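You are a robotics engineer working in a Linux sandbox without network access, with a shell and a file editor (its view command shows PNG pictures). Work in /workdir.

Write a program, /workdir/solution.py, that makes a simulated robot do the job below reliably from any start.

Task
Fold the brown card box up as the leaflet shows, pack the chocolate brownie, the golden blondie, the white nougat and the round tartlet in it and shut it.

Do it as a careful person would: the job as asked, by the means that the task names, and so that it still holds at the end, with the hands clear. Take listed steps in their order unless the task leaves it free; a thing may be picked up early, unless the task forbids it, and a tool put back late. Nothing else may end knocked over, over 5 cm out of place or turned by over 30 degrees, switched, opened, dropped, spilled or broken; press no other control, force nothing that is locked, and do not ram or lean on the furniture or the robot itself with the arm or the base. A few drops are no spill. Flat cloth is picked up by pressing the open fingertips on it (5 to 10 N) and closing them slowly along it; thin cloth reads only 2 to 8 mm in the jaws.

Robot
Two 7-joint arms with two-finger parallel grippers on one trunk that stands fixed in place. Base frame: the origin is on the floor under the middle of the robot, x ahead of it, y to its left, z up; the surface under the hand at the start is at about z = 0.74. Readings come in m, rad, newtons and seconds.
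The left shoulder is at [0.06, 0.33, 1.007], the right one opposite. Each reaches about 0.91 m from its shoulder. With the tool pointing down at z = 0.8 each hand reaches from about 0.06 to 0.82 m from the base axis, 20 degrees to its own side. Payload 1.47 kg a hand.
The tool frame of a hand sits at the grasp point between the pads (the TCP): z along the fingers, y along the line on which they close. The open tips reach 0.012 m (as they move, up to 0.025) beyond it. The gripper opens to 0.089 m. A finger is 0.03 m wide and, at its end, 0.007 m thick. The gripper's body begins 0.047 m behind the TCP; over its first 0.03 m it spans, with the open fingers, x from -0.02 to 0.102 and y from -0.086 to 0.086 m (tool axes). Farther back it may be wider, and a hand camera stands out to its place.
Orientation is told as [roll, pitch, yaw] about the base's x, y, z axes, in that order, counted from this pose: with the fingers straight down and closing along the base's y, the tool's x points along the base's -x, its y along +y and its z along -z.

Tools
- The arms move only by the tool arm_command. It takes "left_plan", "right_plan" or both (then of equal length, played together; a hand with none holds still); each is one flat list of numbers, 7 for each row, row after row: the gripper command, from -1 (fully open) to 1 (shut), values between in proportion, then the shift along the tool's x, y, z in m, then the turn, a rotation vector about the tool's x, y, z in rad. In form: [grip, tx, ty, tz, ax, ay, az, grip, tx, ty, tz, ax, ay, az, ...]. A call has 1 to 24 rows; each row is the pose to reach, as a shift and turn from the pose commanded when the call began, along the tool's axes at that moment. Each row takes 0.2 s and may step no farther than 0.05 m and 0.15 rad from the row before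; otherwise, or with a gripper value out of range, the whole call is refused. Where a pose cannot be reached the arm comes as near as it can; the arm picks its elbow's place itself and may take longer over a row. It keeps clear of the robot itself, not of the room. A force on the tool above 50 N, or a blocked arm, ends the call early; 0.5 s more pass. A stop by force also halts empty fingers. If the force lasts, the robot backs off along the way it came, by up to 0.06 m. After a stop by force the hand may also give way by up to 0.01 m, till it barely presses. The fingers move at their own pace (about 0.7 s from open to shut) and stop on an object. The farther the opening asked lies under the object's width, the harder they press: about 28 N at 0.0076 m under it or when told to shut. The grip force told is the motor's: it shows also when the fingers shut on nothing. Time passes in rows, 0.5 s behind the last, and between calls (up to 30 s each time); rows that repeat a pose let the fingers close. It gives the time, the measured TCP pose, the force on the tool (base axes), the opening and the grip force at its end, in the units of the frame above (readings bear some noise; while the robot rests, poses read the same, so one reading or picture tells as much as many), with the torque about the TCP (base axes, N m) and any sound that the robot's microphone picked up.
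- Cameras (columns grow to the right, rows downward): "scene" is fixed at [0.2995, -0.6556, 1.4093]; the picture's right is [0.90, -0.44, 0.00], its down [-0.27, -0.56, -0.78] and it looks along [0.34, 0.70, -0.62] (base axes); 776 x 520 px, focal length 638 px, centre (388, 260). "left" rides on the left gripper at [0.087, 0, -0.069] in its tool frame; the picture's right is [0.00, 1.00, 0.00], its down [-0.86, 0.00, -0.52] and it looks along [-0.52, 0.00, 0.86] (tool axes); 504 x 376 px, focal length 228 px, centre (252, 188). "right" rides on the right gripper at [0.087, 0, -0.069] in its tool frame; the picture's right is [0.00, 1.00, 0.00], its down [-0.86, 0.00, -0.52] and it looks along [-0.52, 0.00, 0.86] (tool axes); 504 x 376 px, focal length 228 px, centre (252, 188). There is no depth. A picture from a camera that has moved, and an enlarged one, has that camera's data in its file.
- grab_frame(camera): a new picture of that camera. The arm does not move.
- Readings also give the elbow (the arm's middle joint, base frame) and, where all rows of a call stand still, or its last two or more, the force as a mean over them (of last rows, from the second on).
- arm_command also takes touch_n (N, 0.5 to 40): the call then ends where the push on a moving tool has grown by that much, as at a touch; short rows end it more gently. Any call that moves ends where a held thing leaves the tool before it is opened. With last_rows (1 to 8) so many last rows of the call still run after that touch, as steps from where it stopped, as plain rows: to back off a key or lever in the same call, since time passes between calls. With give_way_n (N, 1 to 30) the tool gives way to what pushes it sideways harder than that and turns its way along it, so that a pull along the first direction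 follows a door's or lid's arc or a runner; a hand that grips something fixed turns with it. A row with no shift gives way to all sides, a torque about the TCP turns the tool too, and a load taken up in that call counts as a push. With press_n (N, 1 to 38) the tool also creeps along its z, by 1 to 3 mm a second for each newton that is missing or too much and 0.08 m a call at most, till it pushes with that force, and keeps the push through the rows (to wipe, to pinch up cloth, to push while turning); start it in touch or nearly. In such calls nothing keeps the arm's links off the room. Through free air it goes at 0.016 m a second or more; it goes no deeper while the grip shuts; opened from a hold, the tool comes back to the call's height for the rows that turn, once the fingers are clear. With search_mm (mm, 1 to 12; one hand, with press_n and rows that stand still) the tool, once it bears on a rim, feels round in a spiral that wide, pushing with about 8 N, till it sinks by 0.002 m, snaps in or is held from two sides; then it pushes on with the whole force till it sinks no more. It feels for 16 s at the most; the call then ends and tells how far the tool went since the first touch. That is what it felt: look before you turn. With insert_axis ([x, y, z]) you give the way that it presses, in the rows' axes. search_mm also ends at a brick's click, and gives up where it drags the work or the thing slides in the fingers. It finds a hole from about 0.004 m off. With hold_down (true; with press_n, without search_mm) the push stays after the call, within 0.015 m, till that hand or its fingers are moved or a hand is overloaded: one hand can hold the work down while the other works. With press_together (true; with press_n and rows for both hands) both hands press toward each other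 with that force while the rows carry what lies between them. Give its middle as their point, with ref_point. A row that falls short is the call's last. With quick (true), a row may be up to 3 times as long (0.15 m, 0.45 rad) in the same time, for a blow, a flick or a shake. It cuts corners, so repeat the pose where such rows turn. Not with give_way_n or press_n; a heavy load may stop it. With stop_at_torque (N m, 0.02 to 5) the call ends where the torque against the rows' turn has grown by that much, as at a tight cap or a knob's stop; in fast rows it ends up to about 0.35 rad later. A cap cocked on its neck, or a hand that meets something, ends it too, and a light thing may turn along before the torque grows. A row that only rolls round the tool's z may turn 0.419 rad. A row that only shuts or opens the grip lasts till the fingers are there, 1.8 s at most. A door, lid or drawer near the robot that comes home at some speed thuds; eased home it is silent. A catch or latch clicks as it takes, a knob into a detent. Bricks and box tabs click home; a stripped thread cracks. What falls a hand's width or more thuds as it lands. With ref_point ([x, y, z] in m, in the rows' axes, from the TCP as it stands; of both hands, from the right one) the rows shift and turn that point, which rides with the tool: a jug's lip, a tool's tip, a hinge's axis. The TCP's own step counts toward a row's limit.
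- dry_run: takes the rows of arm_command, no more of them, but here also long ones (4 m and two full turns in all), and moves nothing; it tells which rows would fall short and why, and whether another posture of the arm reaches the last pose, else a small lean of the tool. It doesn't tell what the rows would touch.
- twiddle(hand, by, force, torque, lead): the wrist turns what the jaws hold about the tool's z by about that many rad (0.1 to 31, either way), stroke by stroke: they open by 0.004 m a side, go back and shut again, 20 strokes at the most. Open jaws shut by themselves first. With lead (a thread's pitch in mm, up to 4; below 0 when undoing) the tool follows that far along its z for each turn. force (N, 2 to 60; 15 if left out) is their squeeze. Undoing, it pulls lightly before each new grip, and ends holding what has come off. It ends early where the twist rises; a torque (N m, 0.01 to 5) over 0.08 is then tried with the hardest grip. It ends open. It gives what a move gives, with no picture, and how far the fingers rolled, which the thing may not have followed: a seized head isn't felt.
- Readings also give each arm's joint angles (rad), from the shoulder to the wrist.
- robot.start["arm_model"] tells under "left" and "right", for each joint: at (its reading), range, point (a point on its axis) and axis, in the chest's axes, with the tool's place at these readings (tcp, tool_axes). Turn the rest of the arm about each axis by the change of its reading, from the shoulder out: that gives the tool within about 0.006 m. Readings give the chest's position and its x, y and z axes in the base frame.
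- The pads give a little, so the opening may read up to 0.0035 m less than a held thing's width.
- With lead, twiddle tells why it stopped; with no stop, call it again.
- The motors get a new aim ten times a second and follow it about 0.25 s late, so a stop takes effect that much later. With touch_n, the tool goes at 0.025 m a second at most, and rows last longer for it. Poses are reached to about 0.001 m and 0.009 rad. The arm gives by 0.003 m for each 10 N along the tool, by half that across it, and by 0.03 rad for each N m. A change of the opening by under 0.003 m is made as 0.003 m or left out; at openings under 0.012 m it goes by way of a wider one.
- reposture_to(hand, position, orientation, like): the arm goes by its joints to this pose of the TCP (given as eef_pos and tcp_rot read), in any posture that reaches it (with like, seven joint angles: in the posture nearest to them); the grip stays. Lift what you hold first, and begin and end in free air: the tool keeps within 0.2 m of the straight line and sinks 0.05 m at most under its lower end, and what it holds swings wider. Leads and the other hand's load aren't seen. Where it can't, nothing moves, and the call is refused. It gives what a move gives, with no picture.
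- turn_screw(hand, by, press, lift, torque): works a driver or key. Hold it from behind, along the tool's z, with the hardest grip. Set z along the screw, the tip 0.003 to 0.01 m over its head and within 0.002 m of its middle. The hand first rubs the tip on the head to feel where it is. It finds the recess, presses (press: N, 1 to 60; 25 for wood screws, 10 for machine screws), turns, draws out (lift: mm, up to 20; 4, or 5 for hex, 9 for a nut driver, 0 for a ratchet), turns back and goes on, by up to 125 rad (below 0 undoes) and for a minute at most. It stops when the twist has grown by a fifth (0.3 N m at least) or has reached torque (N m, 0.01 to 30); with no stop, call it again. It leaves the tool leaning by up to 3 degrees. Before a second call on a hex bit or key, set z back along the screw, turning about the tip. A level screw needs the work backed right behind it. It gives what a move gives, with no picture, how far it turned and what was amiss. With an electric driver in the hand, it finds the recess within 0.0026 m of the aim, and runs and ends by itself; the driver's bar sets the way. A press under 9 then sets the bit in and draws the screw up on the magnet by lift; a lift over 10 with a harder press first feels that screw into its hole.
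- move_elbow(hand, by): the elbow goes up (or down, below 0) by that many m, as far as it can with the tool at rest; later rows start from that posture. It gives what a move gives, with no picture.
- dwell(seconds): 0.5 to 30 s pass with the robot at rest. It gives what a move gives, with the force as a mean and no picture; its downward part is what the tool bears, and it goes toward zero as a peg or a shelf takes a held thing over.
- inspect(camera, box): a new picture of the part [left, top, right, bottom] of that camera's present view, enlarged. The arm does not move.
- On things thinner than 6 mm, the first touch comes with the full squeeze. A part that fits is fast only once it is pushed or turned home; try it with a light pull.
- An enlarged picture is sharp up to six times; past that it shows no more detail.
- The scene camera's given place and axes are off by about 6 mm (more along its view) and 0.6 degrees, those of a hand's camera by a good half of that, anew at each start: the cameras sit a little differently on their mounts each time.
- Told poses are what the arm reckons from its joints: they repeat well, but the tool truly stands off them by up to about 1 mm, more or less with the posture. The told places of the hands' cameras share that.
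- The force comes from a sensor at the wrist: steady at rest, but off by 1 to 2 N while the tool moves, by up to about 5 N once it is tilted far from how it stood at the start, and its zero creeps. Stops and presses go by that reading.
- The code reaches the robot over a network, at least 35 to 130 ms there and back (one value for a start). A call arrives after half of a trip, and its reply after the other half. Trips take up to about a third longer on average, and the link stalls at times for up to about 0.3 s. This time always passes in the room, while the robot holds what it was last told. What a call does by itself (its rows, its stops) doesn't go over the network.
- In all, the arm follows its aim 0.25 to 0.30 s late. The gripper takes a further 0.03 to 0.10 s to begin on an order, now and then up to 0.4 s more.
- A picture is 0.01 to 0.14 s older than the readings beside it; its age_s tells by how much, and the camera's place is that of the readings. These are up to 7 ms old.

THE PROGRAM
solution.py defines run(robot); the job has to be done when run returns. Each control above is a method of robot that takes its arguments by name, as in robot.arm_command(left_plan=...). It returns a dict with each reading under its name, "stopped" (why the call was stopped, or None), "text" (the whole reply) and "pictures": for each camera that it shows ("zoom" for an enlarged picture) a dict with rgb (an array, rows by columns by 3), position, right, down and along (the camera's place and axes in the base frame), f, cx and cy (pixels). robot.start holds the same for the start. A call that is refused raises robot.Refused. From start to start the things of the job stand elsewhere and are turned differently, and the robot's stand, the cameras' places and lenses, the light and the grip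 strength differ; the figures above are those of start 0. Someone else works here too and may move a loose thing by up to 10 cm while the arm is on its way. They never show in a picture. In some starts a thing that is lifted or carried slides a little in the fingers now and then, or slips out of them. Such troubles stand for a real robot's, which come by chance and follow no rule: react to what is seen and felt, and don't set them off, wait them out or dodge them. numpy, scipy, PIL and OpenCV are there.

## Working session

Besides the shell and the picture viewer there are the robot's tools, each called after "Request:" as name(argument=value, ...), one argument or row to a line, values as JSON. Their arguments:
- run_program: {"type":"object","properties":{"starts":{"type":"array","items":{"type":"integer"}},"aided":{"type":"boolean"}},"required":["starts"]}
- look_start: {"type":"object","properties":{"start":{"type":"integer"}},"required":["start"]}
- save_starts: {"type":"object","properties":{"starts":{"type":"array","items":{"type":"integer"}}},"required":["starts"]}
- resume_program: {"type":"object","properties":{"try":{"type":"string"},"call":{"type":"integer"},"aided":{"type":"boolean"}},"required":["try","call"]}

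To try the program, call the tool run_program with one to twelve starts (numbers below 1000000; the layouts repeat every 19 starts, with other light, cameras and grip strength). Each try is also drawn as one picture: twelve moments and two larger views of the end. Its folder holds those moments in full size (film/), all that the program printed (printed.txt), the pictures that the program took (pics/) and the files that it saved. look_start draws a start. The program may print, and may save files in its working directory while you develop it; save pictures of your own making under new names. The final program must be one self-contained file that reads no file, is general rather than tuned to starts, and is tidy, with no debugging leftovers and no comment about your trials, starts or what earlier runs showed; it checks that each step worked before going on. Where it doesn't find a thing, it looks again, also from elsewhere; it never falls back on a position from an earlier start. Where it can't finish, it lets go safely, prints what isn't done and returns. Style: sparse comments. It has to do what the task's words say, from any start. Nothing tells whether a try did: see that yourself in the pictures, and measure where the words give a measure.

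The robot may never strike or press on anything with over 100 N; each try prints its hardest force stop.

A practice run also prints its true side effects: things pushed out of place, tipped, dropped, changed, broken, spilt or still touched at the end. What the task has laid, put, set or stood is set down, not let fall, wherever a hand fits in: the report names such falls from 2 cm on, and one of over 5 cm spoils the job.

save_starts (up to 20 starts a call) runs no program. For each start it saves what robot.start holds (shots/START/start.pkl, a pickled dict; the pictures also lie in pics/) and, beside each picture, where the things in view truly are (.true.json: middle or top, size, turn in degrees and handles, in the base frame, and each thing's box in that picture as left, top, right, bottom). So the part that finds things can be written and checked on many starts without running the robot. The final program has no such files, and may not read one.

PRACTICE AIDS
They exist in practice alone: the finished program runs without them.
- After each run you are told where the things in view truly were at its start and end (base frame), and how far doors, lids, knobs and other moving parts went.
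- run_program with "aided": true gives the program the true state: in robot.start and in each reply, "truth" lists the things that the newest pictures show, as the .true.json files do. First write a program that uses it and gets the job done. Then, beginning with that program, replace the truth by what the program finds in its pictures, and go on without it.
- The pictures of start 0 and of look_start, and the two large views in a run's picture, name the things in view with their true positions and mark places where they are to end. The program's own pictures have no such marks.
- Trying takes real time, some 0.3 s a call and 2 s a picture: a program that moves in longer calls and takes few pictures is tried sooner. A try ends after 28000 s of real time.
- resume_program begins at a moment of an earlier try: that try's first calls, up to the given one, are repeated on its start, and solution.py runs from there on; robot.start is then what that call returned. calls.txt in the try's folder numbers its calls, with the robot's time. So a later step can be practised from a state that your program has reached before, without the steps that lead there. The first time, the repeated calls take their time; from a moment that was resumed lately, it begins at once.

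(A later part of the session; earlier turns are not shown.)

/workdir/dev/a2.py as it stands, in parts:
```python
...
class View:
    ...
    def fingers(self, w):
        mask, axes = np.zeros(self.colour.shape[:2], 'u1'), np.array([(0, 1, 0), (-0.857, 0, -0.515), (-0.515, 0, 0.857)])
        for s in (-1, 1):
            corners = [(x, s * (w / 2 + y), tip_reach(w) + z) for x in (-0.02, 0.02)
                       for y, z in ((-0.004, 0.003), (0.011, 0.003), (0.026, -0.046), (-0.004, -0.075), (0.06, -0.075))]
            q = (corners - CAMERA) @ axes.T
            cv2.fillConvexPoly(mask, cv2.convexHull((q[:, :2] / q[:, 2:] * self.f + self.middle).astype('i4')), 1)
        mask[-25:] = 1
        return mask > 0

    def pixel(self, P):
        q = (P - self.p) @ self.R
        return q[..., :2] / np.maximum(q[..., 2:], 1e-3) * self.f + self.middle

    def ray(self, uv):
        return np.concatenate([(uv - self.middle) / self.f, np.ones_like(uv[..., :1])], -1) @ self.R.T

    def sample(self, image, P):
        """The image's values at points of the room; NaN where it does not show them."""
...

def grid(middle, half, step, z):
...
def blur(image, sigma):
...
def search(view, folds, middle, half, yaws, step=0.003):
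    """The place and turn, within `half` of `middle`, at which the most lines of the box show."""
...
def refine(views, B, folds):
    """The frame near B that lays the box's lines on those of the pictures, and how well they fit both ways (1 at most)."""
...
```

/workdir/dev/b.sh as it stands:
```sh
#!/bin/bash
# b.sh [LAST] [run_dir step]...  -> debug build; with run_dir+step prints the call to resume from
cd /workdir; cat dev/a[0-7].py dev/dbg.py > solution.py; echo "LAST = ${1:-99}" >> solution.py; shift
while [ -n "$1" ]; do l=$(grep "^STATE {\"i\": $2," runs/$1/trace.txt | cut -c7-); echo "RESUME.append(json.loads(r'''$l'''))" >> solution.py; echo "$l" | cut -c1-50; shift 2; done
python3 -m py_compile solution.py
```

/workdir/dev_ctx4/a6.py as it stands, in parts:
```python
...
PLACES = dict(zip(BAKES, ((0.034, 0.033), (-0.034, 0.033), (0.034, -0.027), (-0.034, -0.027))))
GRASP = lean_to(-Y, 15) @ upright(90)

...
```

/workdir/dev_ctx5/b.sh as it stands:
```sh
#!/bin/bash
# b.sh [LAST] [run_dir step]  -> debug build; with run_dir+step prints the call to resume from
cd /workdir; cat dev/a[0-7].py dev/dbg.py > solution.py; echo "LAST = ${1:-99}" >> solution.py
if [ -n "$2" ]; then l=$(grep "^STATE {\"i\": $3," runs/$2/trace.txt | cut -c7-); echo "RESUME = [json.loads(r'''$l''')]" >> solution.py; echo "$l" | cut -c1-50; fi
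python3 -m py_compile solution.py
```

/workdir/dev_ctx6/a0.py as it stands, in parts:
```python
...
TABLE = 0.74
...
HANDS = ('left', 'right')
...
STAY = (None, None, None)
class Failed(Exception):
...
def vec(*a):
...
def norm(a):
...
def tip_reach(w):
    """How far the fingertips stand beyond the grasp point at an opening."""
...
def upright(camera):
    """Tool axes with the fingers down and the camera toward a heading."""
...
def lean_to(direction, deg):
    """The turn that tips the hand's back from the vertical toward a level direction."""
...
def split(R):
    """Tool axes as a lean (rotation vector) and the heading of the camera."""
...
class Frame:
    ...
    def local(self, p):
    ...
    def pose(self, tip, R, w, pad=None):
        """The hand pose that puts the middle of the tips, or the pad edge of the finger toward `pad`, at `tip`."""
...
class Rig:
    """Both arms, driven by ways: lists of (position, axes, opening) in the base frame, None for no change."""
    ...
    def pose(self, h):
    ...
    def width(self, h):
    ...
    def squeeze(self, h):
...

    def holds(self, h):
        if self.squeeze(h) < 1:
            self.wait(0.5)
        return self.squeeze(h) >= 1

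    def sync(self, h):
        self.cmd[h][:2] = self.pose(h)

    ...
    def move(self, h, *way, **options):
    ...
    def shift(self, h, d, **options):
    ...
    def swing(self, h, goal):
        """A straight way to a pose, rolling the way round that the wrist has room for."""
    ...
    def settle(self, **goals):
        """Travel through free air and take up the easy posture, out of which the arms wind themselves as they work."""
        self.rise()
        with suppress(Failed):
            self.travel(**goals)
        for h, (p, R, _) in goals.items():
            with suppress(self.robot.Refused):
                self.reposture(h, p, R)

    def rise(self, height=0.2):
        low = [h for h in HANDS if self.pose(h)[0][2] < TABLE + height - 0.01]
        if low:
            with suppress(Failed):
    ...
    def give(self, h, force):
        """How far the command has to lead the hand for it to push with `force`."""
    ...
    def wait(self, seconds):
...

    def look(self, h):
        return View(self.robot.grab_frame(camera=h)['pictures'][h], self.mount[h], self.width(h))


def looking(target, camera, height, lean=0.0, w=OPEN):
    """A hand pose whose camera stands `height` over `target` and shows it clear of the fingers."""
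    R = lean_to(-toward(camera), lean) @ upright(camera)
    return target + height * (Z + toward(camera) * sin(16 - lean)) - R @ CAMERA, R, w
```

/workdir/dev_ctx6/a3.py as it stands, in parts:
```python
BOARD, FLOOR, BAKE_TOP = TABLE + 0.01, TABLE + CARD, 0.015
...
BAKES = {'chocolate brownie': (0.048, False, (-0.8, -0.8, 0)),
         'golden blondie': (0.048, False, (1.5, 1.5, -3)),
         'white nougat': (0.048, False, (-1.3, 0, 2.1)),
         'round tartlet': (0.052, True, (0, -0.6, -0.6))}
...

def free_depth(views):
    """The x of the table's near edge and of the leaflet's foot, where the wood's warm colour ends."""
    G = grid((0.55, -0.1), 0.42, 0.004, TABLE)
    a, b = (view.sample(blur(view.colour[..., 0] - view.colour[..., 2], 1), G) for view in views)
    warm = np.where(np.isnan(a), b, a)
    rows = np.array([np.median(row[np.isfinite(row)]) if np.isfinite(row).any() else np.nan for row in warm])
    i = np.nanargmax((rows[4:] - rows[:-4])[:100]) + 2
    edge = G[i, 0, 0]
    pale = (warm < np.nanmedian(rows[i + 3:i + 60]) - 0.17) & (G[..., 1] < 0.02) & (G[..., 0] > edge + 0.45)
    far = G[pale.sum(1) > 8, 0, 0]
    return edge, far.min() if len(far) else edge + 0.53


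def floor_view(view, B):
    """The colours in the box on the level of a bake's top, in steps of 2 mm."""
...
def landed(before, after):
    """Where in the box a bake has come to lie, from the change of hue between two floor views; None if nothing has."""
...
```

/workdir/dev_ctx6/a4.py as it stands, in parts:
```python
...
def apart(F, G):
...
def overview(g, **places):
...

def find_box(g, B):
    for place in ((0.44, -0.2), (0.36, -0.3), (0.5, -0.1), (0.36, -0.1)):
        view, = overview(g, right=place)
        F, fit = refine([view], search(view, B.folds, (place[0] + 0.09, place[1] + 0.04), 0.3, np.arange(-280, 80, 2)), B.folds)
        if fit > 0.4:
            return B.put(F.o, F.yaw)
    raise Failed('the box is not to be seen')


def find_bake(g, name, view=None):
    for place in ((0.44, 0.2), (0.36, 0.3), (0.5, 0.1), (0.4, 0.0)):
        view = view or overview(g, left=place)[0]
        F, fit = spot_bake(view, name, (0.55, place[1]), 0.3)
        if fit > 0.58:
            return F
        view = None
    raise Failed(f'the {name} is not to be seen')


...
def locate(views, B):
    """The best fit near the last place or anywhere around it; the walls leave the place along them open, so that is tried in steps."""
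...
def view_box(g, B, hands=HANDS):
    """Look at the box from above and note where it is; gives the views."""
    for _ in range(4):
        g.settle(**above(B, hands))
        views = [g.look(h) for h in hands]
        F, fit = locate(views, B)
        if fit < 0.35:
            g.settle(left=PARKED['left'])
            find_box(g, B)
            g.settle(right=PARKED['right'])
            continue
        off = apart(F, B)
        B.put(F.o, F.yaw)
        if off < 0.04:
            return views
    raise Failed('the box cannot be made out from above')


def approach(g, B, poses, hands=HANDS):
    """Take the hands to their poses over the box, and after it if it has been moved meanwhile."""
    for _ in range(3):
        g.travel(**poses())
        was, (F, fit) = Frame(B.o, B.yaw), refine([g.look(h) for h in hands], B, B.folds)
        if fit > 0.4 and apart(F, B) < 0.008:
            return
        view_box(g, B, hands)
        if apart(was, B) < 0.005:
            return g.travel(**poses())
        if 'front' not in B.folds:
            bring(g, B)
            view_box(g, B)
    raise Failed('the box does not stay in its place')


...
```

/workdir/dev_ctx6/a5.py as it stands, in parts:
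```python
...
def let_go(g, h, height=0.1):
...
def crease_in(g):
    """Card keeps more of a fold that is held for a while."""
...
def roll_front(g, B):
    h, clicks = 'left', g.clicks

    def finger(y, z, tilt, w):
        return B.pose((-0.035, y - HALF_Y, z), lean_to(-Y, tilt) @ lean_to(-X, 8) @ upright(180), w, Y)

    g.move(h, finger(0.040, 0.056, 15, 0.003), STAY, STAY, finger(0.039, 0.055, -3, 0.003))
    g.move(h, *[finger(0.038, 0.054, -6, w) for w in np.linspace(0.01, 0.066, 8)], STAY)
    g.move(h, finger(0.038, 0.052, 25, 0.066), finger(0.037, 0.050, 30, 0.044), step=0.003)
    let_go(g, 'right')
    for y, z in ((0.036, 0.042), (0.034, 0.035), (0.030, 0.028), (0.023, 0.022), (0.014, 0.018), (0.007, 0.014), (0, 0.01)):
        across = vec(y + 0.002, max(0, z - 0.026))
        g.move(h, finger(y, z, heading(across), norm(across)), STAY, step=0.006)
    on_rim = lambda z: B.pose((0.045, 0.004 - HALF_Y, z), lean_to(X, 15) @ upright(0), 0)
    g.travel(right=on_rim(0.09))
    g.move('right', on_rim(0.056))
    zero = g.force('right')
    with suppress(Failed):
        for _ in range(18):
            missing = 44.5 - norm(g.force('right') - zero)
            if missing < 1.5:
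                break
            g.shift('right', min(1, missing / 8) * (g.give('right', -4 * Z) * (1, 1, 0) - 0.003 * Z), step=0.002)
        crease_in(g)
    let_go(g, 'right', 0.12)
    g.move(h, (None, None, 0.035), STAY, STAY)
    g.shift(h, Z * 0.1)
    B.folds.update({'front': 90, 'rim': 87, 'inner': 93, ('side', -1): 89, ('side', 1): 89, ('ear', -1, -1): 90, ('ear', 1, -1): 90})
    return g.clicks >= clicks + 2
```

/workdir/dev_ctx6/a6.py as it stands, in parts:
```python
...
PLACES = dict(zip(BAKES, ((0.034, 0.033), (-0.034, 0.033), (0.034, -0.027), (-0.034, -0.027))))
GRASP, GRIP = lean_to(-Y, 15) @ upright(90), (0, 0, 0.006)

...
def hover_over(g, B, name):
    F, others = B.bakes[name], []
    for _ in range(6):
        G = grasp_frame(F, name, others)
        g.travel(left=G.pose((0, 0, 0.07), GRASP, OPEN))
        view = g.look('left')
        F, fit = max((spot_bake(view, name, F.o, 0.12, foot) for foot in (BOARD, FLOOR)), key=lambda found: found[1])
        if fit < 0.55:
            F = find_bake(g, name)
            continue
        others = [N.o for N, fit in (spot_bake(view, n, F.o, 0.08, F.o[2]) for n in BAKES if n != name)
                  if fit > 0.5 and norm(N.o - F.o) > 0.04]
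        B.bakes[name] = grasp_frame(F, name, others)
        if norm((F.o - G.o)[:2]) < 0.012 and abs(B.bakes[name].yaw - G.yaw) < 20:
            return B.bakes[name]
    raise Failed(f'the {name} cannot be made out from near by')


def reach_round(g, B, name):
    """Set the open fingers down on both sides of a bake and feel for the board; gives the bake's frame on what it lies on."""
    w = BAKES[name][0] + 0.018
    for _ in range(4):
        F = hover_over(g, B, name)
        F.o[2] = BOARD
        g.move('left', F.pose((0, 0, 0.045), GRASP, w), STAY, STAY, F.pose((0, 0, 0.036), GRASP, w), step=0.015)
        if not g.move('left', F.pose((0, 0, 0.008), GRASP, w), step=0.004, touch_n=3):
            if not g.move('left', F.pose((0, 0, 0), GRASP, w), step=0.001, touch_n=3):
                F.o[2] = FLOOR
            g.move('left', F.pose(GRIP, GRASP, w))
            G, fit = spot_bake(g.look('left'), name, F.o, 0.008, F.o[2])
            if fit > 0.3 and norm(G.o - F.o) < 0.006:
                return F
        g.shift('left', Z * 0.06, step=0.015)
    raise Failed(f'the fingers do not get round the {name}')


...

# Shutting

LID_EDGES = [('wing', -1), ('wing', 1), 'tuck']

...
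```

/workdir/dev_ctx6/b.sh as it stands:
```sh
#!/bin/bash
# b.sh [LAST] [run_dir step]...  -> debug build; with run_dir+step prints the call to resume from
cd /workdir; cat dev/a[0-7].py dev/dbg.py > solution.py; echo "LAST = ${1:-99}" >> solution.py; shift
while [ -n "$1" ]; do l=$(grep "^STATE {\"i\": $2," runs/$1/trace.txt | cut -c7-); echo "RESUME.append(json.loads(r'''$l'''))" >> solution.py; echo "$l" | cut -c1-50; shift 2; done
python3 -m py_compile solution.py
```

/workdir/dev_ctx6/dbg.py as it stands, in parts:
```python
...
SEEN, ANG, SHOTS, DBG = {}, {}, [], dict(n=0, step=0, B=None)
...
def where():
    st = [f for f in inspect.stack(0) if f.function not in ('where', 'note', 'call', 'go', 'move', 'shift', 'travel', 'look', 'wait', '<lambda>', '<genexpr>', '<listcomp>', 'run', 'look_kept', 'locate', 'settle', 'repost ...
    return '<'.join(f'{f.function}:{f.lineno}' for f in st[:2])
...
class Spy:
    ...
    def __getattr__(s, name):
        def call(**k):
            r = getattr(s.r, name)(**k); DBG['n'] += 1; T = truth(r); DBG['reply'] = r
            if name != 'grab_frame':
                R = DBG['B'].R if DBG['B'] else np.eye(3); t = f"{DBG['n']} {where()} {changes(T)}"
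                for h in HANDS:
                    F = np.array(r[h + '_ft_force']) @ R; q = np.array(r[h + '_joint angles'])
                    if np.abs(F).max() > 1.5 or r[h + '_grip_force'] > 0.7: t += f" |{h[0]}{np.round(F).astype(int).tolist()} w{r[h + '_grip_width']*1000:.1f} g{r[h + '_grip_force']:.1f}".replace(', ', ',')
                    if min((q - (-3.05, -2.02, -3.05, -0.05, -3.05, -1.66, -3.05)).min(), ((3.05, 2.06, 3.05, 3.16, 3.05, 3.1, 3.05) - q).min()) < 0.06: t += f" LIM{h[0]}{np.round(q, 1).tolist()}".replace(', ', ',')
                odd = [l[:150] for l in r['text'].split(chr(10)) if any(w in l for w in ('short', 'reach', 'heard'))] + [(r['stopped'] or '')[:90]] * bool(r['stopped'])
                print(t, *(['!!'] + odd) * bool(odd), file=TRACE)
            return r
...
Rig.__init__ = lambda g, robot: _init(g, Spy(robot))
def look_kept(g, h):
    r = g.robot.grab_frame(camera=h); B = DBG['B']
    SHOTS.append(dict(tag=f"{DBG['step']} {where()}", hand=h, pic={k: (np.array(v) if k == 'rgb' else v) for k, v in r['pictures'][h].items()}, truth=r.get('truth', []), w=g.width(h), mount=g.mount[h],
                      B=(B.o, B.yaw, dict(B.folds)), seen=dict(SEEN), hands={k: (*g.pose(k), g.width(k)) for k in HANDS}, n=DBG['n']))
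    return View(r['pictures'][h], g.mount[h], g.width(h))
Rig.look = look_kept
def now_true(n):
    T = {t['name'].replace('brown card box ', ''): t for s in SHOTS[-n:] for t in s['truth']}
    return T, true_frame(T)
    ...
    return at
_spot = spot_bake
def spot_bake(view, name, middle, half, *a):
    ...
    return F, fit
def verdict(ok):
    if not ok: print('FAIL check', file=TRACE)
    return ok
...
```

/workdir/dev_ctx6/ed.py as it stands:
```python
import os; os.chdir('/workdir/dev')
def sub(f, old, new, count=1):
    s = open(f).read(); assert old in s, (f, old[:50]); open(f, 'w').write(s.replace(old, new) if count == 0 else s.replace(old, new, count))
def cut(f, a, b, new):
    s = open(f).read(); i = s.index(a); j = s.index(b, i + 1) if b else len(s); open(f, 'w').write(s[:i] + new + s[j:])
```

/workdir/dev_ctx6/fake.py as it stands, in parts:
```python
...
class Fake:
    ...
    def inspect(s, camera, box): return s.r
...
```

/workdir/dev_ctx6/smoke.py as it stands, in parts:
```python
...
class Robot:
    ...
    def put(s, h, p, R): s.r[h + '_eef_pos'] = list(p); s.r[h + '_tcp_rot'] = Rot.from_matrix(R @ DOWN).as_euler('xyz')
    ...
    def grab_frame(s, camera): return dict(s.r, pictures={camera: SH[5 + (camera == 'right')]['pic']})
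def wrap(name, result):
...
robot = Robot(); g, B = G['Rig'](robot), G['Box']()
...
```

```bash
cd /workdir && python3 - <<'E'
import sys; sys.path.insert(0,'/workdir/dev')
from ed import *
cut('a0.py',"    def holds(self, h):","    def sync",'''    def holds(self, h):
        for _ in range(2):
            if self.squeeze(h) < 0.7:
                self.wait(0.5)
        return self.squeeze(h) >= 0.7

''')
cut('a0.py',"    def look(self, h):","\n\ndef looking",'''    def picture(self, h, box):
        if box:
            return self.robot.inspect(camera=h, box=box)['pictures']['zoom']
        return self.robot.grab_frame(camera=h)['pictures'][h]

    def look(self, h, box=None, masked=True):
        return View(self.picture(h, box), self.mount[h], self.width(h) if masked else None)
''')
sub('a2.py',"        mask[-25:] = 1\n","        mask[round(self.middle[1] + 0.715 * self.f):] = 1\n")
sub('a2.py',"    def ray(self, uv):",'''    def around(self, P):
        """The part of the picture to enlarge for a closer look at a point."""
        size = vec(*self.grey.shape[::-1])
        middle = np.clip(self.pixel(P), 0.28 * size, 0.72 * size)
        return [round(x) for x in (*(middle - 0.28 * size), *(middle + 0.28 * size))]

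    def ray(self, uv):''')
sub('a3.py',"def free_depth(views):",'''def unmoved(before, after, F):
    """Whether a bake's top shows in a second view where it did in the first."""
    top, area = (np.nan_to_num(view.sample(blur(view.grey, 1), grid(F.o, half, 0.001, F.o[2] + BAKE_TOP + 0.003)))
                 for view, half in ((before, 0.016), (after, 0.022)))
    return cv2.matchTemplate(area, top, cv2.TM_CCOEFF_NORMED).max() > 0.45


def free_depth(views):''')
cut('a4.py',"def find_box(g, B):","def find_bake",'''def find_box(g, B):
    """A faint sight of the box counts once it is seen at the same spot from another place."""
    faint = []
    for place in ((0.44, -0.2), (0.36, -0.3), (0.5, -0.1), (0.36, -0.1), (0.52, -0.25)):
        view, = overview(g, right=place)
        F, fit = refine([view], search(view, B.folds, (place[0] + 0.09, place[1] + 0.04), 0.3, np.arange(-280, 80, 2)), B.folds)
        if fit > 0.42 or any(apart(F, G) < 0.02 for G in faint):
            return B.put(F.o, F.yaw)
        faint += [F] * (fit > 0.22)
    raise Failed('the box is not to be seen')


''')
sub('a4.py',"""        views = [g.look(h) for h in hands]
        F, fit = locate(views, B)
""","""        views = [g.look(h) for h in hands]
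        views += [g.look(h, view.around(B.at(0.02 * Z))) for h, view in zip(hands, views)]
        F, fit = locate(views, B)
""")
sub('a4.py',"if fit > 0.4 and apart(F, B) < 0.008:","if fit > 0.55 and apart(F, B) < 0.008:")
cut('a5.py',"    with suppress(Failed):\n        for _ in range(18):","    let_go(g, 'right', 0.12)",'''    with suppress(Failed):
        for force in (41, 44, 44):
            for _ in range(18):
                missing = force - norm(g.force('right') - zero)
                if missing < 1.5:
                    break
                g.shift('right', min(1, missing / 8) * (g.give('right', -4 * Z) * (1, 1, 0) - 0.003 * Z), step=0.002)
            crease_in(g)
''')
sub('a6.py',"            return B.bakes[name]\n","            return B.bakes[name], view\n")
cut('a6.py',"def reach_round(g, B, name):","\n\n# Shutting",'''def hold_width(name):
    """An opening that holds a bake without denting it."""
    size, is_round, _ = BAKES[name]
    return size - (0.0068 if is_round else 0.0055)


def reach_round(g, B, name):
    """Set the open fingers down on both sides of a bake and feel for the board; gives the bake's frame on what it lies on."""
    w, earlier = BAKES[name][0] + 0.018, []
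    for _ in range(5):
        F, view = hover_over(g, B, name)
        F.o[2] = BOARD
        g.move('left', F.pose((0, 0, 0.045), GRASP, w), STAY, STAY, F.pose((0, 0, 0.036), GRASP, w), step=0.015)
        if not g.move('left', F.pose((0, 0, 0.008), GRASP, w), step=0.004, touch_n=3):
            if not g.move('left', F.pose((0, 0, 0), GRASP, w), step=0.001, touch_n=3):
                F.o[2] = FLOOR
            g.move('left', (*F.pose((0, 0, 0.006), GRASP, hold_width(name))[:2], w))
            if unmoved(view, g.look('left', masked=False), F) or any(norm(F.o - p) < 0.004 for p in earlier):
                return F
            earlier = [F.o]
        g.shift('left', Z * 0.06, step=0.015)
    raise Failed(f'the fingers do not get round the {name}')


def carry_bake(g, B, name):
    """Carry a bake low to its place; if it is lost on the way, the hand is lowered and opened where it is."""
    h, place = 'left', vec(*PLACES[name], 0)
    F, w, R = reach_round(g, B, name), hold_width(name), lean_to(-np.sign(place[0]) * X, 6) @ GRASP
    g.move(h, (None, None, w))
    with suppress(Failed):
        clear = 0.068 if F.o[2] == FLOOR else 0.053
        g.move(h, F.pose((0, 0, 0.02), GRASP, w), F.pose((0, 0, TABLE + clear - F.o[2]), GRASP, w), step=0.012, holding=True)
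        way = [B.pose((x, place[1], z), R, w) for x, z in ((-0.16, clear), (-0.135, 0.068), (place[0], 0.068))]
        g.move(h, *g.swing(h, way[0]), *way[1:], STAY, holding=True)
    with suppress(Failed):
        g.shift(h, Z * (B.pose(0.014 * Z, R, w)[0] - g.cmd[h][0]), step=0.005, touch_n=4, holding=True)
    p, S = g.pose(h)
    B.bakes[name] = Frame((*(p + S[:, 2] * tip_reach(w))[:2], FLOOR), split(S)[1] - 90)
    g.move(h, (None, None, BAKES[name][0] + 0.005), STAY, STAY)
    g.shift(h, -0.075 * S[:, 2], step=0.015)


def pack_bake(g, B, name):
    def in_place():
        return norm(B.local(B.bakes[name].o)[:2] - PLACES[name]) < 0.018

    if not in_place():
        carry_bake(g, B, name)
    floor = floor_view(view_box(g, B, ['left'])[0], B)
    at = landed(B.floor, floor)
    if at is None:
        B.bakes[name] = find_bake(g, name)
        return False
    B.bakes[name].o[:2] = B.at(at)[:2]
    if in_place():
        B.floor = floor
    return in_place()
''')
sub('a6.py',"GRASP, GRIP = lean_to(-Y, 15) @ upright(90), (0, 0, 0.006)","GRASP = lean_to(-Y, 15) @ upright(90)")
cut('dbg.py',"def look_kept(g, h):","def now_true",'''def look_kept(g, h, box):
    r = g.robot.inspect(camera=h, box=box) if box else g.robot.grab_frame(camera=h); B = DBG['B']; pic = r['pictures']['zoom' if box else h]
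    SHOTS.append(dict(tag=f"{DBG['step']} {where()}", hand=h, zoom=bool(box), pic={k: (np.array(v) if k == 'rgb' else v) for k, v in pic.items()}, truth=r.get('truth', []), w=g.width(h), mount=g.mount[h],
                      B=(B.o, B.yaw, dict(B.folds)), seen=dict(SEEN), hands={k: (*g.pose(k), g.width(k)) for k in HANDS}, n=DBG['n']))
    return pic
Rig.picture = look_kept
''')
sub('dbg.py',"if name != 'grab_frame':","if name not in ('grab_frame', 'inspect'):")
cut('dbg.py',"_spot = spot_bake","def verdict",'''_unmoved = unmoved
def unmoved(a, b, F):
    ok = _unmoved(a, b, F); name = list(BAKES)[DBG['step'] - 7]; off = norm((np.array(SEEN[name]['centre']) - F.o)[:2])
    print('   bottom', ok, 'true %.1f' % (off * 1000), file=TRACE)
    if ok != (off < 0.007): print('   WRONG bottom', ok, round(off * 1000), file=TRACE)
    return ok
''')
sub('dbg.py',"'look_kept', ","'look_kept', 'picture', ")
E
cat dev/smoke.py
```

```text
"""plumbing test: runs every step of solution.py on a stand-in robot with stored pictures; vision runs but is overridden"""
import pickle, numpy as np, traceback, os, warnings, sys
warnings.simplefilter('ignore'); os.chdir('/tmp')
G = {'__name__': 's'}; exec(compile(open('/workdir/solution.py').read(), 'solution.py', 'exec'), G)
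Rot, DOWN = G['Rot'], G['DOWN']; SH = pickle.load(open('/workdir/runs/048_start16/shots.pkl', 'rb'))
class Robot:
    class Refused(Exception): pass
    def __init__(s):
        s.start = dict(pickle.load(open('/workdir/shots/16/start.pkl', 'rb'))); s.start['truth'] = list(SH[-1]['seen'].values()); s.r = dict(s.start, stopped=None, text='heard: click')
    def put(s, h, p, R): s.r[h + '_eef_pos'] = list(p); s.r[h + '_tcp_rot'] = Rot.from_matrix(R @ DOWN).as_euler('xyz')
    def arm_command(s, **k):
        for h in ('left', 'right'):
            if h + '_plan' in k:
                P = np.reshape(k[h + '_plan'], (-1, 7)); assert 1 <= len(P) <= 24
                d = np.diff(np.vstack([np.zeros(7), P]), axis=0); assert np.linalg.norm(d[:, 1:4], axis=1).max() <= 0.05
                R = Rot.from_euler('xyz', s.r[h + '_tcp_rot']).as_matrix() @ DOWN
                s.put(h, s.r[h + '_eef_pos'] + R @ P[-1, 1:4], R @ Rot.from_rotvec(P[-1, 4:]).as_matrix())
                s.r[h + '_grip_width'] = max(0.008 if h == 'left' else 0.003, (1 - P[-1, 0]) / 2 * 0.0888); s.r[h + '_grip_force'] = 3
                s.r[h + '_ft_force'] = np.random.normal(0, 9, 3)
        return dict(s.r)
    def dwell(s, seconds): return dict(s.r)
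    def reposture_to(s, hand, position, orientation, like): s.r[hand + '_eef_pos'] = position; s.r[hand + '_tcp_rot'] = orientation; return dict(s.r)
    def grab_frame(s, camera): return dict(s.r, pictures={camera: SH[5 + (camera == 'right')]['pic']})
def wrap(name, result):
    f = G[name]
    def h(*a, **k):
        r = f(*a, **k); return result(r, *a)
    G[name] = h
wrap('refine', lambda r, views, B, *a: (G['Frame'](B.o, B.yaw), 1)); wrap('locate', lambda r, views, B: (G['Frame'](B.o, B.yaw), 1))
wrap('spot_bake', lambda r, view, name, middle, half, *a: (G['Frame']((*middle[:2], r[0].o[2]), 0) if half < 0.2 else r[0], 1))
G['CHEAT'] = False; G['bring'] = lambda g, B: None
robot = Robot(); g, B = G['Rig'](robot), G['Box']()
if 'begin' in G: G['begin'](g, B)
for i, (title, tries, step, *args) in enumerate(G['STEPS']):
    try:
        if 'mark' in G: G['mark'](g, B, i, title)
        print(i, step(g, B, *args), end='; ')
    except G['Failed'] as e: print(i, 'Failed', e, end='; '); g.withdraw()
    except Exception: print(i, traceback.format_exc()[-500:])
if 'mark' in G: G['mark'](g, B, 99, 'end')
```

```bash
cd /workdir && python3 - <<'E'
import sys; sys.path.insert(0,'/workdir/dev')
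from ed import *
sub('smoke.py',"def wrap(name, result):","    def inspect(s, camera, box): assert all(type(x) is int for x in box), box; return dict(s.r, pictures={'zoom': SH[5 + (camera == 'right')]['pic']})\ndef wrap(name, result):")
E
dev/b.sh 99 && python3 dev/smoke.py
```

```text
0 True; 1 False; 2 False; 3 False; 4 False; 5 True; 6 True; 7 False; 8 False; 9 False; 10 False; 11 False; 12 True; t=0 bw=89 fw=90 iw=104 lbe=94 lfe=90 llw=87 ls=89 lid=85 lf=93 rbe=95 rfe=90 rlw=87 rs=89 wt=74 [33, 92, 13] [-33, 78, 13] [49, 36, 13] [-16, 13, 13]
```

Request:
run_program(
  starts=[14,19,20,21,23,25,27,28,31,34,35,37],
  aided=true,
)

```text
start 14: the program ran to its end; ended at 730 s after 404 calls; force stops 0; side effects: none; picture: runs/060_start14/film.png
truly, at the start (base frame, m): brown card box middle [0.544, -0.246, 0.741], turned -114.0 degrees; chocolate brownie middle [0.568, 0.078, 0.76], turned 75.0 degrees; brown card box inside top [0.546, -0.247, 0.743], turned -114.0 degrees; golden blondie middle [0.597, 0.164, 0.76], turned 65.0 degrees; white nougat middle [0.483, 0.107, 0.76], turned 68.0 degrees; round tartlet middle [0.511, 0.193, 0.76], turned 71.0 degrees; brown card box right side middle [0.5, -0.346, 0.741], turned to 0.0 degrees (shut 90.0, open 0.0); brown card box right front ear middle [0.407, -0.305, 0.741], turned to -0.0 degrees (shut 90.0, open 0.0); brown card box front wall middle [0.454, -0.206, 0.741], turned to -0.0 degrees (shut 90.0, open 0.0); square board middle [0.54, 0.136, 0.745], turned 71.0 degrees; brown card box wall top middle [0.43, -0.196, 0.741], turned to -0.0 degrees (shut 90.0, open 0.0); brown card box inner wall middle [0.407, -0.185, 0.741], turned to 0.0 degrees (shut 90.0, open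 0.0); brown card box right back ear middle [0.59, -0.386, 0.741], turned to 0.0 degrees (shut 90.0, open 0.0); brown card box back wall middle [0.635, -0.287, 0.741], turned to -0.0 degrees (shut 90.0, open 0.0); brown card box left side middle [0.589, -0.147, 0.741], turned to 0.0 degrees (shut 90.0, open 0.0); brown card box left front ear middle [0.496, -0.106, 0.741], turned to -0.0 degrees (shut 90.0, open 0.0)
truly, at the end (base frame, m): brown card box inside top [0.47, -0.161, 0.743], turned -106.0 degrees; square board middle [0.54, 0.136, 0.745], turned 71.0 degrees; brown card box right side middle [0.445, -0.244, 0.764], turned to 89.7 degrees (shut 90.0, open 0.0); brown card box right lid wing middle [0.449, -0.241, 0.766], turned to 87.6 degrees (shut 90.0, open 0.0); brown card box right back ear middle [0.52, -0.239, 0.764], turned to 95.6 degrees (shut 90.0, open 0.0); brown card box right front ear middle [0.382, -0.197, 0.764], turned to 89.6 degrees (shut 90.0, open 0.0); brown card box left side middle [0.492, -0.078, 0.764], turned to 89.7 degrees (shut 90.0, open 0.0); brown card box left lid wing middle [0.494, -0.082, 0.766], turned to 87.6 degrees (shut 90.0, open 0.0); brown card box lid middle [0.473, -0.162, 0.783], turned to 92.5 degrees (shut 90.0, open 0.0); brown card box back wall middle [0.542, -0.182, 0.764], turned to 90.1 degrees (shut 90.0, open 0.0); brown card box wall top middle [0.398, -0.141, 0.787], turned to 86.8 degrees (shut 90.0, open 0.0); brown card box inner wall middle [0.402, -0.142, 0.765], turned to 92.3 degrees (shut 90.0, open 0.0); brown card box lid flap middle [0.405, -0.143, 0.762], turned to 87.7 degrees (shut 90.0, open 0.0); brown card box front wall middle [0.395, -0.14, 0.764], turned to 89.4 degrees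 (shut 90.0, open 0.0)
truly, parts that move: brown card box right side turns from 90 (shut) to 0 (open) degrees: 0 at the start, 0 to 141.7 on the way, 89.7 at the end; brown card box right front ear turns from 90 (shut) to 0 (open) degrees: -0 at the start, -15.9 to 147.3 on the way, 89.6 at the end; brown card box front wall turns from 90 (shut) to 0 (open) degrees: -0 at the start, -0.1 to 91.6 on the way, 89.4 at the end; brown card box wall top turns from 90 (shut) to 0 (open) degrees: -0 at the start, -0 to 91.8 on the way, 86.8 at the end; brown card box inner wall turns from 90 (shut) to 0 (open) degrees: 0 at the start, 0 to 124.4 on the way, 92.3 at the end; brown card box right back ear turns from 90 (shut) to 0 (open) degrees: 0 at the start, -15.8 to 163.4 on the way, 95.6 at the end; brown card box back wall turns from 90 (shut) to 0 (open) degrees: -0 at the start, -2.1 to 90.7 on the way, 90.1 at the end; brown card box left side turns from 90 (shut) to 0 (open) degrees: 0 at the start, 0 to 139.7 on the way, 89.7 at the end
t=730 bw=90 fw=89 iw=92 lbe=95 lfe=90 llw=88 ls=90 lid=92 lf=88 rbe=96 rfe=90 rlw=88 rs=90 wt=87 [34, 38, 13] [-35, 39, 13] [33, -18, 13] [-34, -24, 13]

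start 19: the program ran to its end; ended at 754 s after 419 calls; force stops 0; side effects: none; picture: runs/060_start19/film.png
truly, at the start (base frame, m): brown card box middle [0.552, -0.171, 0.741], turned -98.0 degrees; chocolate brownie middle [0.665, 0.176, 0.76], turned 151.0 degrees; brown card box inside top [0.554, -0.172, 0.743], turned -98.0 degrees; golden blondie middle [0.589, 0.224, 0.76], turned 141.0 degrees; white nougat middle [0.617, 0.1, 0.76], turned 144.0 degrees; round tartlet middle [0.541, 0.149, 0.76], turned 147.0 degrees; square board middle [0.603, 0.162, 0.745], turned 147.0 degrees; brown card box front wall middle [0.454, -0.158, 0.741], turned to -0.0 degrees (shut 90.0, open 0.0); brown card box wall top middle [0.428, -0.154, 0.741], turned to -0.0 degrees (shut 90.0, open 0.0); brown card box inner wall middle [0.403, -0.151, 0.741], turned to 0.0 degrees (shut 90.0, open 0.0); brown card box left front ear middle [0.466, -0.049, 0.741], turned to -0.0 degrees (shut 90.0, open 0.0); brown card box left side middle [0.567, -0.063, 0.741], turned to 0.0 degrees (shut 90.0, open 0.0); brown card box right front ear middle [0.436, -0.265, 0.741], turned to -0.0 degrees (shut 90.0, open 0.0); brown card box right side middle [0.537, -0.279, 0.741], turned to 0.0 degrees (shut 90.0, open 0.0); brown card box back wall middle [0.65, -0.185, 0.741], turned to -0.0 degrees (shut 90.0, open 0.0); brown card box left back ear middle [0.664, -0.077, 0.741], turned to 0.0 degrees (shut 90.0, open 0.0)
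truly, at the end (base frame, m): brown card box inside top [0.473, -0.165, 0.743], turned -105.0 degrees; square board middle [0.603, 0.162, 0.745], turned 147.0 degrees; brown card box right side middle [0.449, -0.248, 0.764], turned to 89.7 degrees (shut 90.0, open 0.0); brown card box right lid wing middle [0.454, -0.246, 0.766], turned to 87.6 degrees (shut 90.0, open 0.0); brown card box right back ear middle [0.525, -0.242, 0.764], turned to 94.1 degrees (shut 90.0, open 0.0); brown card box right front ear middle [0.386, -0.202, 0.764], turned to 89.6 degrees (shut 90.0, open 0.0); brown card box lid middle [0.477, -0.166, 0.783], turned to 93.7 degrees (shut 90.0, open 0.0); brown card box left side middle [0.494, -0.081, 0.764], turned to 89.7 degrees (shut 90.0, open 0.0); brown card box left lid wing middle [0.497, -0.086, 0.766], turned to 87.6 degrees (shut 90.0, open 0.0); brown card box wall top middle [0.401, -0.146, 0.787], turned to 89.2 degrees (shut 90.0, open 0.0); brown card box back wall middle [0.546, -0.184, 0.764], turned to 89.0 degrees (shut 90.0, open 0.0); brown card box inner wall middle [0.404, -0.147, 0.764], turned to 89.9 degrees (shut 90.0, open 0.0); brown card box lid flap middle [0.408, -0.148, 0.762], turned to 86.3 degrees (shut 90.0, open 0.0); brown card box front wall middle [0.397, -0.145, 0.764], turned to 89.3 degrees (shut 90.0, open 0.0)
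truly, parts that move: brown card box front wall turns from 90 (shut) to 0 (open) degrees: -0 at the start, -0.1 to 92.6 on the way, 89.3 at the end; brown card box wall top turns from 90 (shut) to 0 (open) degrees: -0 at the start, -0 to 93.8 on the way, 89.2 at the end; brown card box inner wall turns from 90 (shut) to 0 (open) degrees: 0 at the start, 0 to 123.4 on the way, 89.9 at the end; brown card box left front ear turns from 90 (shut) to 0 (open) degrees: -0 at the start, -8.2 to 149.3 on the way, 89.6 at the end; brown card box left side turns from 90 (shut) to 0 (open) degrees: 0 at the start, 0 to 138.4 on the way, 89.7 at the end; brown card box right front ear turns from 90 (shut) to 0 (open) degrees: -0 at the start, -12 to 149.5 on the way, 89.6 at the end; brown card box right side turns from 90 (shut) to 0 (open) degrees: 0 at the start, 0 to 140.1 on the way, 89.7 at the end; brown card box back wall turns from 90 (shut) to 0 (open) degrees: -0 at the start, -2.1 to 90.7 on the way, 89 at the end
t=754 bw=89 fw=89 iw=90 lbe=94 lfe=90 llw=88 ls=90 lid=94 lf=86 rbe=94 rfe=90 rlw=88 rs=90 wt=89 [34, 36, 13] [-33, 38, 13] [34, -23, 13] [-33, -26, 13]

start 20: the program ran to its end; ended at 588 s after 396 calls; force stops 0; side effects: none; picture: runs/060_start20/film.png
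truly, at the start (base frame, m): brown card box middle [0.587, -0.208, 0.741], turned 154.0 degrees; chocolate brownie middle [0.429, 0.156, 0.76], turned -23.0 degrees; brown card box inside top [0.586, -0.209, 0.743], turned 154.0 degrees; golden blondie middle [0.509, 0.116, 0.76], turned -33.0 degrees; white nougat middle [0.47, 0.237, 0.76], turned -30.0 degrees; round tartlet middle [0.55, 0.196, 0.76], turned -27.0 degrees; brown card box right side middle [0.489, -0.16, 0.741], turned to 0.0 degrees (shut 90.0, open 0.0); brown card box right back ear middle [0.446, -0.248, 0.741], turned to 0.0 degrees (shut 90.0, open 0.0); square board middle [0.49, 0.176, 0.745], turned -27.0 degrees; brown card box right front ear middle [0.534, -0.068, 0.741], turned to -0.0 degrees (shut 90.0, open 0.0); brown card box right lid wing middle [0.412, -0.34, 0.741], turned to 0.0 degrees (shut 90.0, open 0.0); brown card box back wall middle [0.543, -0.297, 0.741], turned to -0.0 degrees (shut 90.0, open 0.0); brown card box lid middle [0.502, -0.381, 0.741], turned to 0.0 degrees (shut 90.0, open 0.0); brown card box front wall middle [0.631, -0.119, 0.741], turned to -0.0 degrees (shut 90.0, open 0.0); brown card box wall top middle [0.642, -0.096, 0.741], turned to -0.0 degrees (shut 90.0, open 0.0); brown card box inner wall middle [0.654, -0.073, 0.741], turned to 0.0 degrees (shut 90.0, open 0.0)
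truly, at the end (base frame, m): brown card box middle [0.462, -0.162, 0.742], turned -115.0 degrees; chocolate brownie middle [0.429, 0.162, 0.76], turned -22.0 degrees; brown card box inside top [0.463, -0.163, 0.743], turned -115.0 degrees; golden blondie middle [0.509, 0.122, 0.76], turned -32.0 degrees; white nougat middle [0.469, 0.242, 0.76], turned -29.0 degrees; round tartlet middle [0.55, 0.202, 0.76], turned -26.0 degrees; brown card box right side middle [0.425, -0.243, 0.764], turned to 85.0 degrees (shut 90.0, open 0.0); brown card box right back ear middle [0.5, -0.249, 0.766], turned to 94.7 degrees (shut 90.0, open 0.0); brown card box right front ear middle [0.368, -0.186, 0.766], turned to 85.7 degrees (shut 90.0, open 0.0); brown card box inner wall middle [0.325, -0.1, 0.742], turned to 0.0 degrees (shut 90.0, open 0.0); brown card box left back ear middle [0.553, -0.133, 0.768], turned to 94.6 degrees (shut 90.0, open 0.0); brown card box wall top middle [0.348, -0.11, 0.742], turned to -0.0 degrees (shut 90.0, open 0.0); brown card box left front ear middle [0.419, -0.074, 0.768], turned to 85.7 degrees (shut 90.0, open 0.0); brown card box left side middle [0.499, -0.08, 0.764], turned to 80.7 degrees (shut 90.0, open 0.0); brown card box back wall middle [0.552, -0.203, 0.742], turned to -0.0 degrees (shut 90.0, open 0.0); brown card box front wall middle [0.371, -0.121, 0.742], turned to 0.0 degrees (shut 90.0, open 0.0)
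truly, parts that move: brown card box right side turns from 90 (shut) to 0 (open) degrees: 0 at the start, -0.1 to 147.8 on the way, 85 at the end; brown card box right back ear turns from 90 (shut) to 0 (open) degrees: 0 at the start, -33 to 161.1 on the way, 94.7 at the end; brown card box right front ear turns from 90 (shut) to 0 (open) degrees: -0 at the start, -33 to 148.5 on the way, 85.7 at the end; brown card box right lid wing turns from 90 (shut) to 0 (open) degrees: 0 at the start, 0 to 3.9 on the way, 1.4 at the end; brown card box back wall turns from 90 (shut) to 0 (open) degrees: -0 at the start, -1.1 to 0.7 on the way, -0 at the end; brown card box lid turns from 90 (shut) to 0 (open) degrees: 0 at the start, 0 to 1.3 on the way, 0.3 at the end; brown card box front wall turns from 90 (shut) to 0 (open) degrees: -0 at the start, -7.9 to 12.7 on the way, 0 at the end; brown card box wall top turns from 90 (shut) to 0 (open) degrees: -0 at the start, -2.6 to 7.8 on the way, -0 at the end
Not done: locking the front wall (the edge of a wall slips off the finger) and what follows it.
t=588 lbe=95 lfe=86 ls=81 rbe=95 rfe=86 rs=85 [-288, -111, 20] [-282, -22, 20] [-377, -105, 20] [-372, -15, 20]

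start 21: the program ran to its end; ended at 751 s after 411 calls; force stops 0; side effects: none; picture: runs/060_start21/film.png
truly, at the start (base frame, m): brown card box middle [0.539, -0.055, 0.741], turned -86.0 degrees; chocolate brownie middle [0.549, 0.183, 0.76], turned 7.0 degrees; brown card box inside top [0.541, -0.055, 0.743], turned -86.0 degrees; golden blondie middle [0.639, 0.188, 0.76], turned -3.0 degrees; white nougat middle [0.544, 0.273, 0.76], turned 0.0 degrees; round tartlet middle [0.633, 0.278, 0.76], turned 3.0 degrees; brown card box front wall middle [0.44, -0.061, 0.741], turned to -0.0 degrees (shut 90.0, open 0.0); brown card box wall top middle [0.414, -0.063, 0.741], turned to -0.0 degrees (shut 90.0, open 0.0); brown card box inner wall middle [0.389, -0.064, 0.741], turned to -0.0 degrees (shut 90.0, open 0.0); brown card box left front ear middle [0.431, 0.048, 0.741], turned to -0.0 degrees (shut 90.0, open 0.0); brown card box right front ear middle [0.445, -0.17, 0.741], turned to -0.0 degrees (shut 90.0, open 0.0); brown card box left side middle [0.533, 0.054, 0.741], turned to 0.0 degrees (shut 90.0, open 0.0); brown card box right side middle [0.546, -0.164, 0.741], turned to 0.0 degrees (shut 90.0, open 0.0); brown card box back wall middle [0.638, -0.049, 0.741], turned to -0.0 degrees (shut 90.0, open 0.0); brown card box left back ear middle [0.631, 0.06, 0.741], turned to 0.0 degrees (shut 90.0, open 0.0); brown card box right back ear middle [0.645, -0.158, 0.741], turned to 0.0 degrees (shut 90.0, open 0.0)
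truly, at the end (base frame, m): brown card box inside top [0.475, -0.165, 0.743], turned -105.0 degrees; square board middle [0.591, 0.231, 0.745], turned 3.0 degrees; brown card box right side middle [0.451, -0.248, 0.764], turned to 89.6 degrees (shut 90.0, open 0.0); brown card box right lid wing middle [0.455, -0.245, 0.766], turned to 87.6 degrees (shut 90.0, open 0.0); brown card box right back ear middle [0.526, -0.242, 0.764], turned to 94.1 degrees (shut 90.0, open 0.0); brown card box right front ear middle [0.388, -0.201, 0.764], turned to 89.6 degrees (shut 90.0, open 0.0); brown card box lid middle [0.478, -0.165, 0.783], turned to 92.4 degrees (shut 90.0, open 0.0); brown card box left side middle [0.497, -0.081, 0.764], turned to 89.6 degrees (shut 90.0, open 0.0); brown card box left lid wing middle [0.498, -0.085, 0.766], turned to 87.6 degrees (shut 90.0, open 0.0); brown card box wall top middle [0.403, -0.145, 0.787], turned to 89.9 degrees (shut 90.0, open 0.0); brown card box back wall middle [0.548, -0.184, 0.764], turned to 90.3 degrees (shut 90.0, open 0.0); brown card box inner wall middle [0.406, -0.146, 0.764], turned to 89.1 degrees (shut 90.0, open 0.0); brown card box lid flap middle [0.41, -0.147, 0.762], turned to 87.9 degrees (shut 90.0, open 0.0); brown card box front wall middle [0.4, -0.144, 0.764], turned to 89.3 degrees (shut 90.0, open 0.0)
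truly, parts that move: brown card box front wall turns from 90 (shut) to 0 (open) degrees: -0 at the start, -0.1 to 92.2 on the way, 89.3 at the end; brown card box wall top turns from 90 (shut) to 0 (open) degrees: -0 at the start, -0 to 94.4 on the way, 89.9 at the end; brown card box inner wall turns from 90 (shut) to 0 (open) degrees: -0 at the start, -0 to 123.6 on the way, 89.1 at the end; brown card box left front ear turns from 90 (shut) to 0 (open) degrees: -0 at the start, -12.5 to 149.2 on the way, 89.6 at the end; brown card box right front ear turns from 90 (shut) to 0 (open) degrees: -0 at the start, -11.1 to 149.2 on the way, 89.6 at the end; brown card box left side turns from 90 (shut) to 0 (open) degrees: 0 at the start, 0 to 140.4 on the way, 89.6 at the end; brown card box right side turns from 90 (shut) to 0 (open) degrees: 0 at the start, 0 to 139.7 on the way, 89.6 at the end; brown card box back wall turns from 90 (shut) to 0 (open) degrees: -0 at the start, -2.1 to 90.7 on the way, 90.3 at the end
t=751 bw=90 fw=89 iw=89 lbe=94 lfe=90 llw=88 ls=90 lid=92 lf=88 rbe=94 rfe=90 rlw=88 rs=90 wt=90 [35, 34, 13] [-33, 35, 13] [35, -23, 13] [-34, -28, 13]

start 23: the program ran to its end; ended at 765 s after 420 calls; force stops 0; side effects: none; picture: runs/060_start23/film.png
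truly, at the start (base frame, m): brown card box middle [0.55, -0.148, 0.741], turned -176.0 degrees; chocolate brownie middle [0.402, 0.298, 0.76], turned -36.0 degrees; brown card box inside top [0.55, -0.15, 0.743], turned -176.0 degrees; golden blondie middle [0.47, 0.24, 0.76], turned -46.0 degrees; white nougat middle [0.459, 0.367, 0.76], turned -43.0 degrees; round tartlet middle [0.528, 0.309, 0.76], turned -40.0 degrees; brown card box right side middle [0.441, -0.155, 0.741], turned to 0.0 degrees (shut 90.0, open 0.0); brown card box right front ear middle [0.435, -0.054, 0.741], turned to -0.0 degrees (shut 90.0, open 0.0); brown card box front wall middle [0.544, -0.049, 0.741], turned to -0.0 degrees (shut 90.0, open 0.0); brown card box right back ear middle [0.447, -0.254, 0.741], turned to 0.0 degrees (shut 90.0, open 0.0); brown card box wall top middle [0.542, -0.023, 0.741], turned to -0.0 degrees (shut 90.0, open 0.0); brown card box inner wall middle [0.54, 0.002, 0.741], turned to 0.0 degrees (shut 90.0, open 0.0); brown card box back wall middle [0.556, -0.247, 0.741], turned to -0.0 degrees (shut 90.0, open 0.0); square board middle [0.465, 0.304, 0.745], turned -40.0 degrees; brown card box left side middle [0.659, -0.141, 0.741], turned to 0.0 degrees (shut 90.0, open 0.0); brown card box right lid wing middle [0.464, -0.35, 0.741], turned to 0.0 degrees (shut 90.0, open 0.0)
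truly, at the end (base frame, m): brown card box middle [0.473, -0.165, 0.741], turned -105.0 degrees; brown card box inside top [0.474, -0.165, 0.743], turned -105.0 degrees; square board middle [0.465, 0.304, 0.745], turned -40.0 degrees; brown card box right side middle [0.449, -0.248, 0.764], turned to 89.6 degrees (shut 90.0, open 0.0); brown card box right lid wing middle [0.454, -0.245, 0.766], turned to 87.6 degrees (shut 90.0, open 0.0); brown card box right back ear middle [0.526, -0.243, 0.764], turned to 92.3 degrees (shut 90.0, open 0.0); brown card box right front ear middle [0.386, -0.201, 0.764], turned to 89.6 degrees (shut 90.0, open 0.0); brown card box lid middle [0.478, -0.166, 0.783], turned to 93.7 degrees (shut 90.0, open 0.0); brown card box left side middle [0.496, -0.081, 0.764], turned to 89.7 degrees (shut 90.0, open 0.0); brown card box left lid wing middle [0.498, -0.086, 0.766], turned to 87.6 degrees (shut 90.0, open 0.0); brown card box wall top middle [0.402, -0.145, 0.787], turned to 86.2 degrees (shut 90.0, open 0.0); brown card box back wall middle [0.547, -0.185, 0.764], turned to 89.0 degrees (shut 90.0, open 0.0); brown card box inner wall middle [0.405, -0.146, 0.765], turned to 92.9 degrees (shut 90.0, open 0.0); brown card box lid flap middle [0.409, -0.147, 0.762], turned to 86.3 degrees (shut 90.0, open 0.0); brown card box front wall middle [0.398, -0.144, 0.764], turned to 89.4 degrees (shut 90.0, open 0.0); yellow prep bowl middle [0.646, -0.763, 0.764], turned 90.0 degrees
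truly, parts that move: brown card box right side turns from 90 (shut) to 0 (open) degrees: 0 at the start, 0 to 141.9 on the way, 89.6 at the end; brown card box right front ear turns from 90 (shut) to 0 (open) degrees: -0 at the start, -16.3 to 149 on the way, 89.6 at the end; brown card box front wall turns from 90 (shut) to 0 (open) degrees: -0 at the start, -0.1 to 91.7 on the way, 89.4 at the end; brown card box right back ear turns from 90 (shut) to 0 (open) degrees: 0 at the start, -16.3 to 161.8 on the way, 92.3 at the end; brown card box wall top turns from 90 (shut) to 0 (open) degrees: -0 at the start, -0 to 92.1 on the way, 86.2 at the end; brown card box inner wall turns from 90 (shut) to 0 (open) degrees: 0 at the start, 0 to 123.4 on the way, 92.9 at the end; brown card box back wall turns from 90 (shut) to 0 (open) degrees: -0 at the start, -2.1 to 90.6 on the way, 89 at the end; brown card box left side turns from 90 (shut) to 0 (open) degrees: 0 at the start, 0 to 140 on the way, 89.7 at the end
t=765 bw=89 fw=89 iw=93 lbe=95 lfe=90 llw=88 ls=90 lid=94 lf=86 rbe=92 rfe=90 rlw=88 rs=90 wt=86 [34, 37, 13] [-35, 37, 13] [34, -22, 13] [-33, -26, 13]

start 25: the program ran to its end; ended at 822 s after 481 calls; force stops 0; side effects: none; picture: runs/060_start25/film.png
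truly, at the start (base frame, m): brown card box middle [0.559, -0.205, 0.741], turned 149.0 degrees; chocolate brownie middle [0.738, 0.231, 0.76], turned 142.0 degrees; brown card box inside top [0.558, -0.206, 0.743], turned 149.0 degrees; golden blondie middle [0.672, 0.292, 0.76], turned 132.0 degrees; white nougat middle [0.678, 0.165, 0.76], turned 135.0 degrees; round tartlet middle [0.611, 0.225, 0.76], turned 138.0 degrees; brown card box right side middle [0.465, -0.149, 0.741], turned to 0.0 degrees (shut 90.0, open 0.0); brown card box right back ear middle [0.415, -0.233, 0.741], turned to 0.0 degrees (shut 90.0, open 0.0); brown card box right front ear middle [0.518, -0.061, 0.741], turned to -0.0 degrees (shut 90.0, open 0.0); brown card box back wall middle [0.508, -0.29, 0.741], turned to -0.0 degrees (shut 90.0, open 0.0); brown card box front wall middle [0.61, -0.12, 0.741], turned to -0.0 degrees (shut 90.0, open 0.0); brown card box wall top middle [0.623, -0.097, 0.741], turned to -0.0 degrees (shut 90.0, open 0.0); brown card box right lid wing middle [0.373, -0.322, 0.741], turned to 0.0 degrees (shut 90.0, open 0.0); brown card box inner wall middle [0.637, -0.076, 0.741], turned to 0.0 degrees (shut 90.0, open 0.0); brown card box lid middle [0.46, -0.371, 0.741], turned to -0.0 degrees (shut 90.0, open 0.0); brown card box left side middle [0.653, -0.261, 0.741], turned to 0.0 degrees (shut 90.0, open 0.0)
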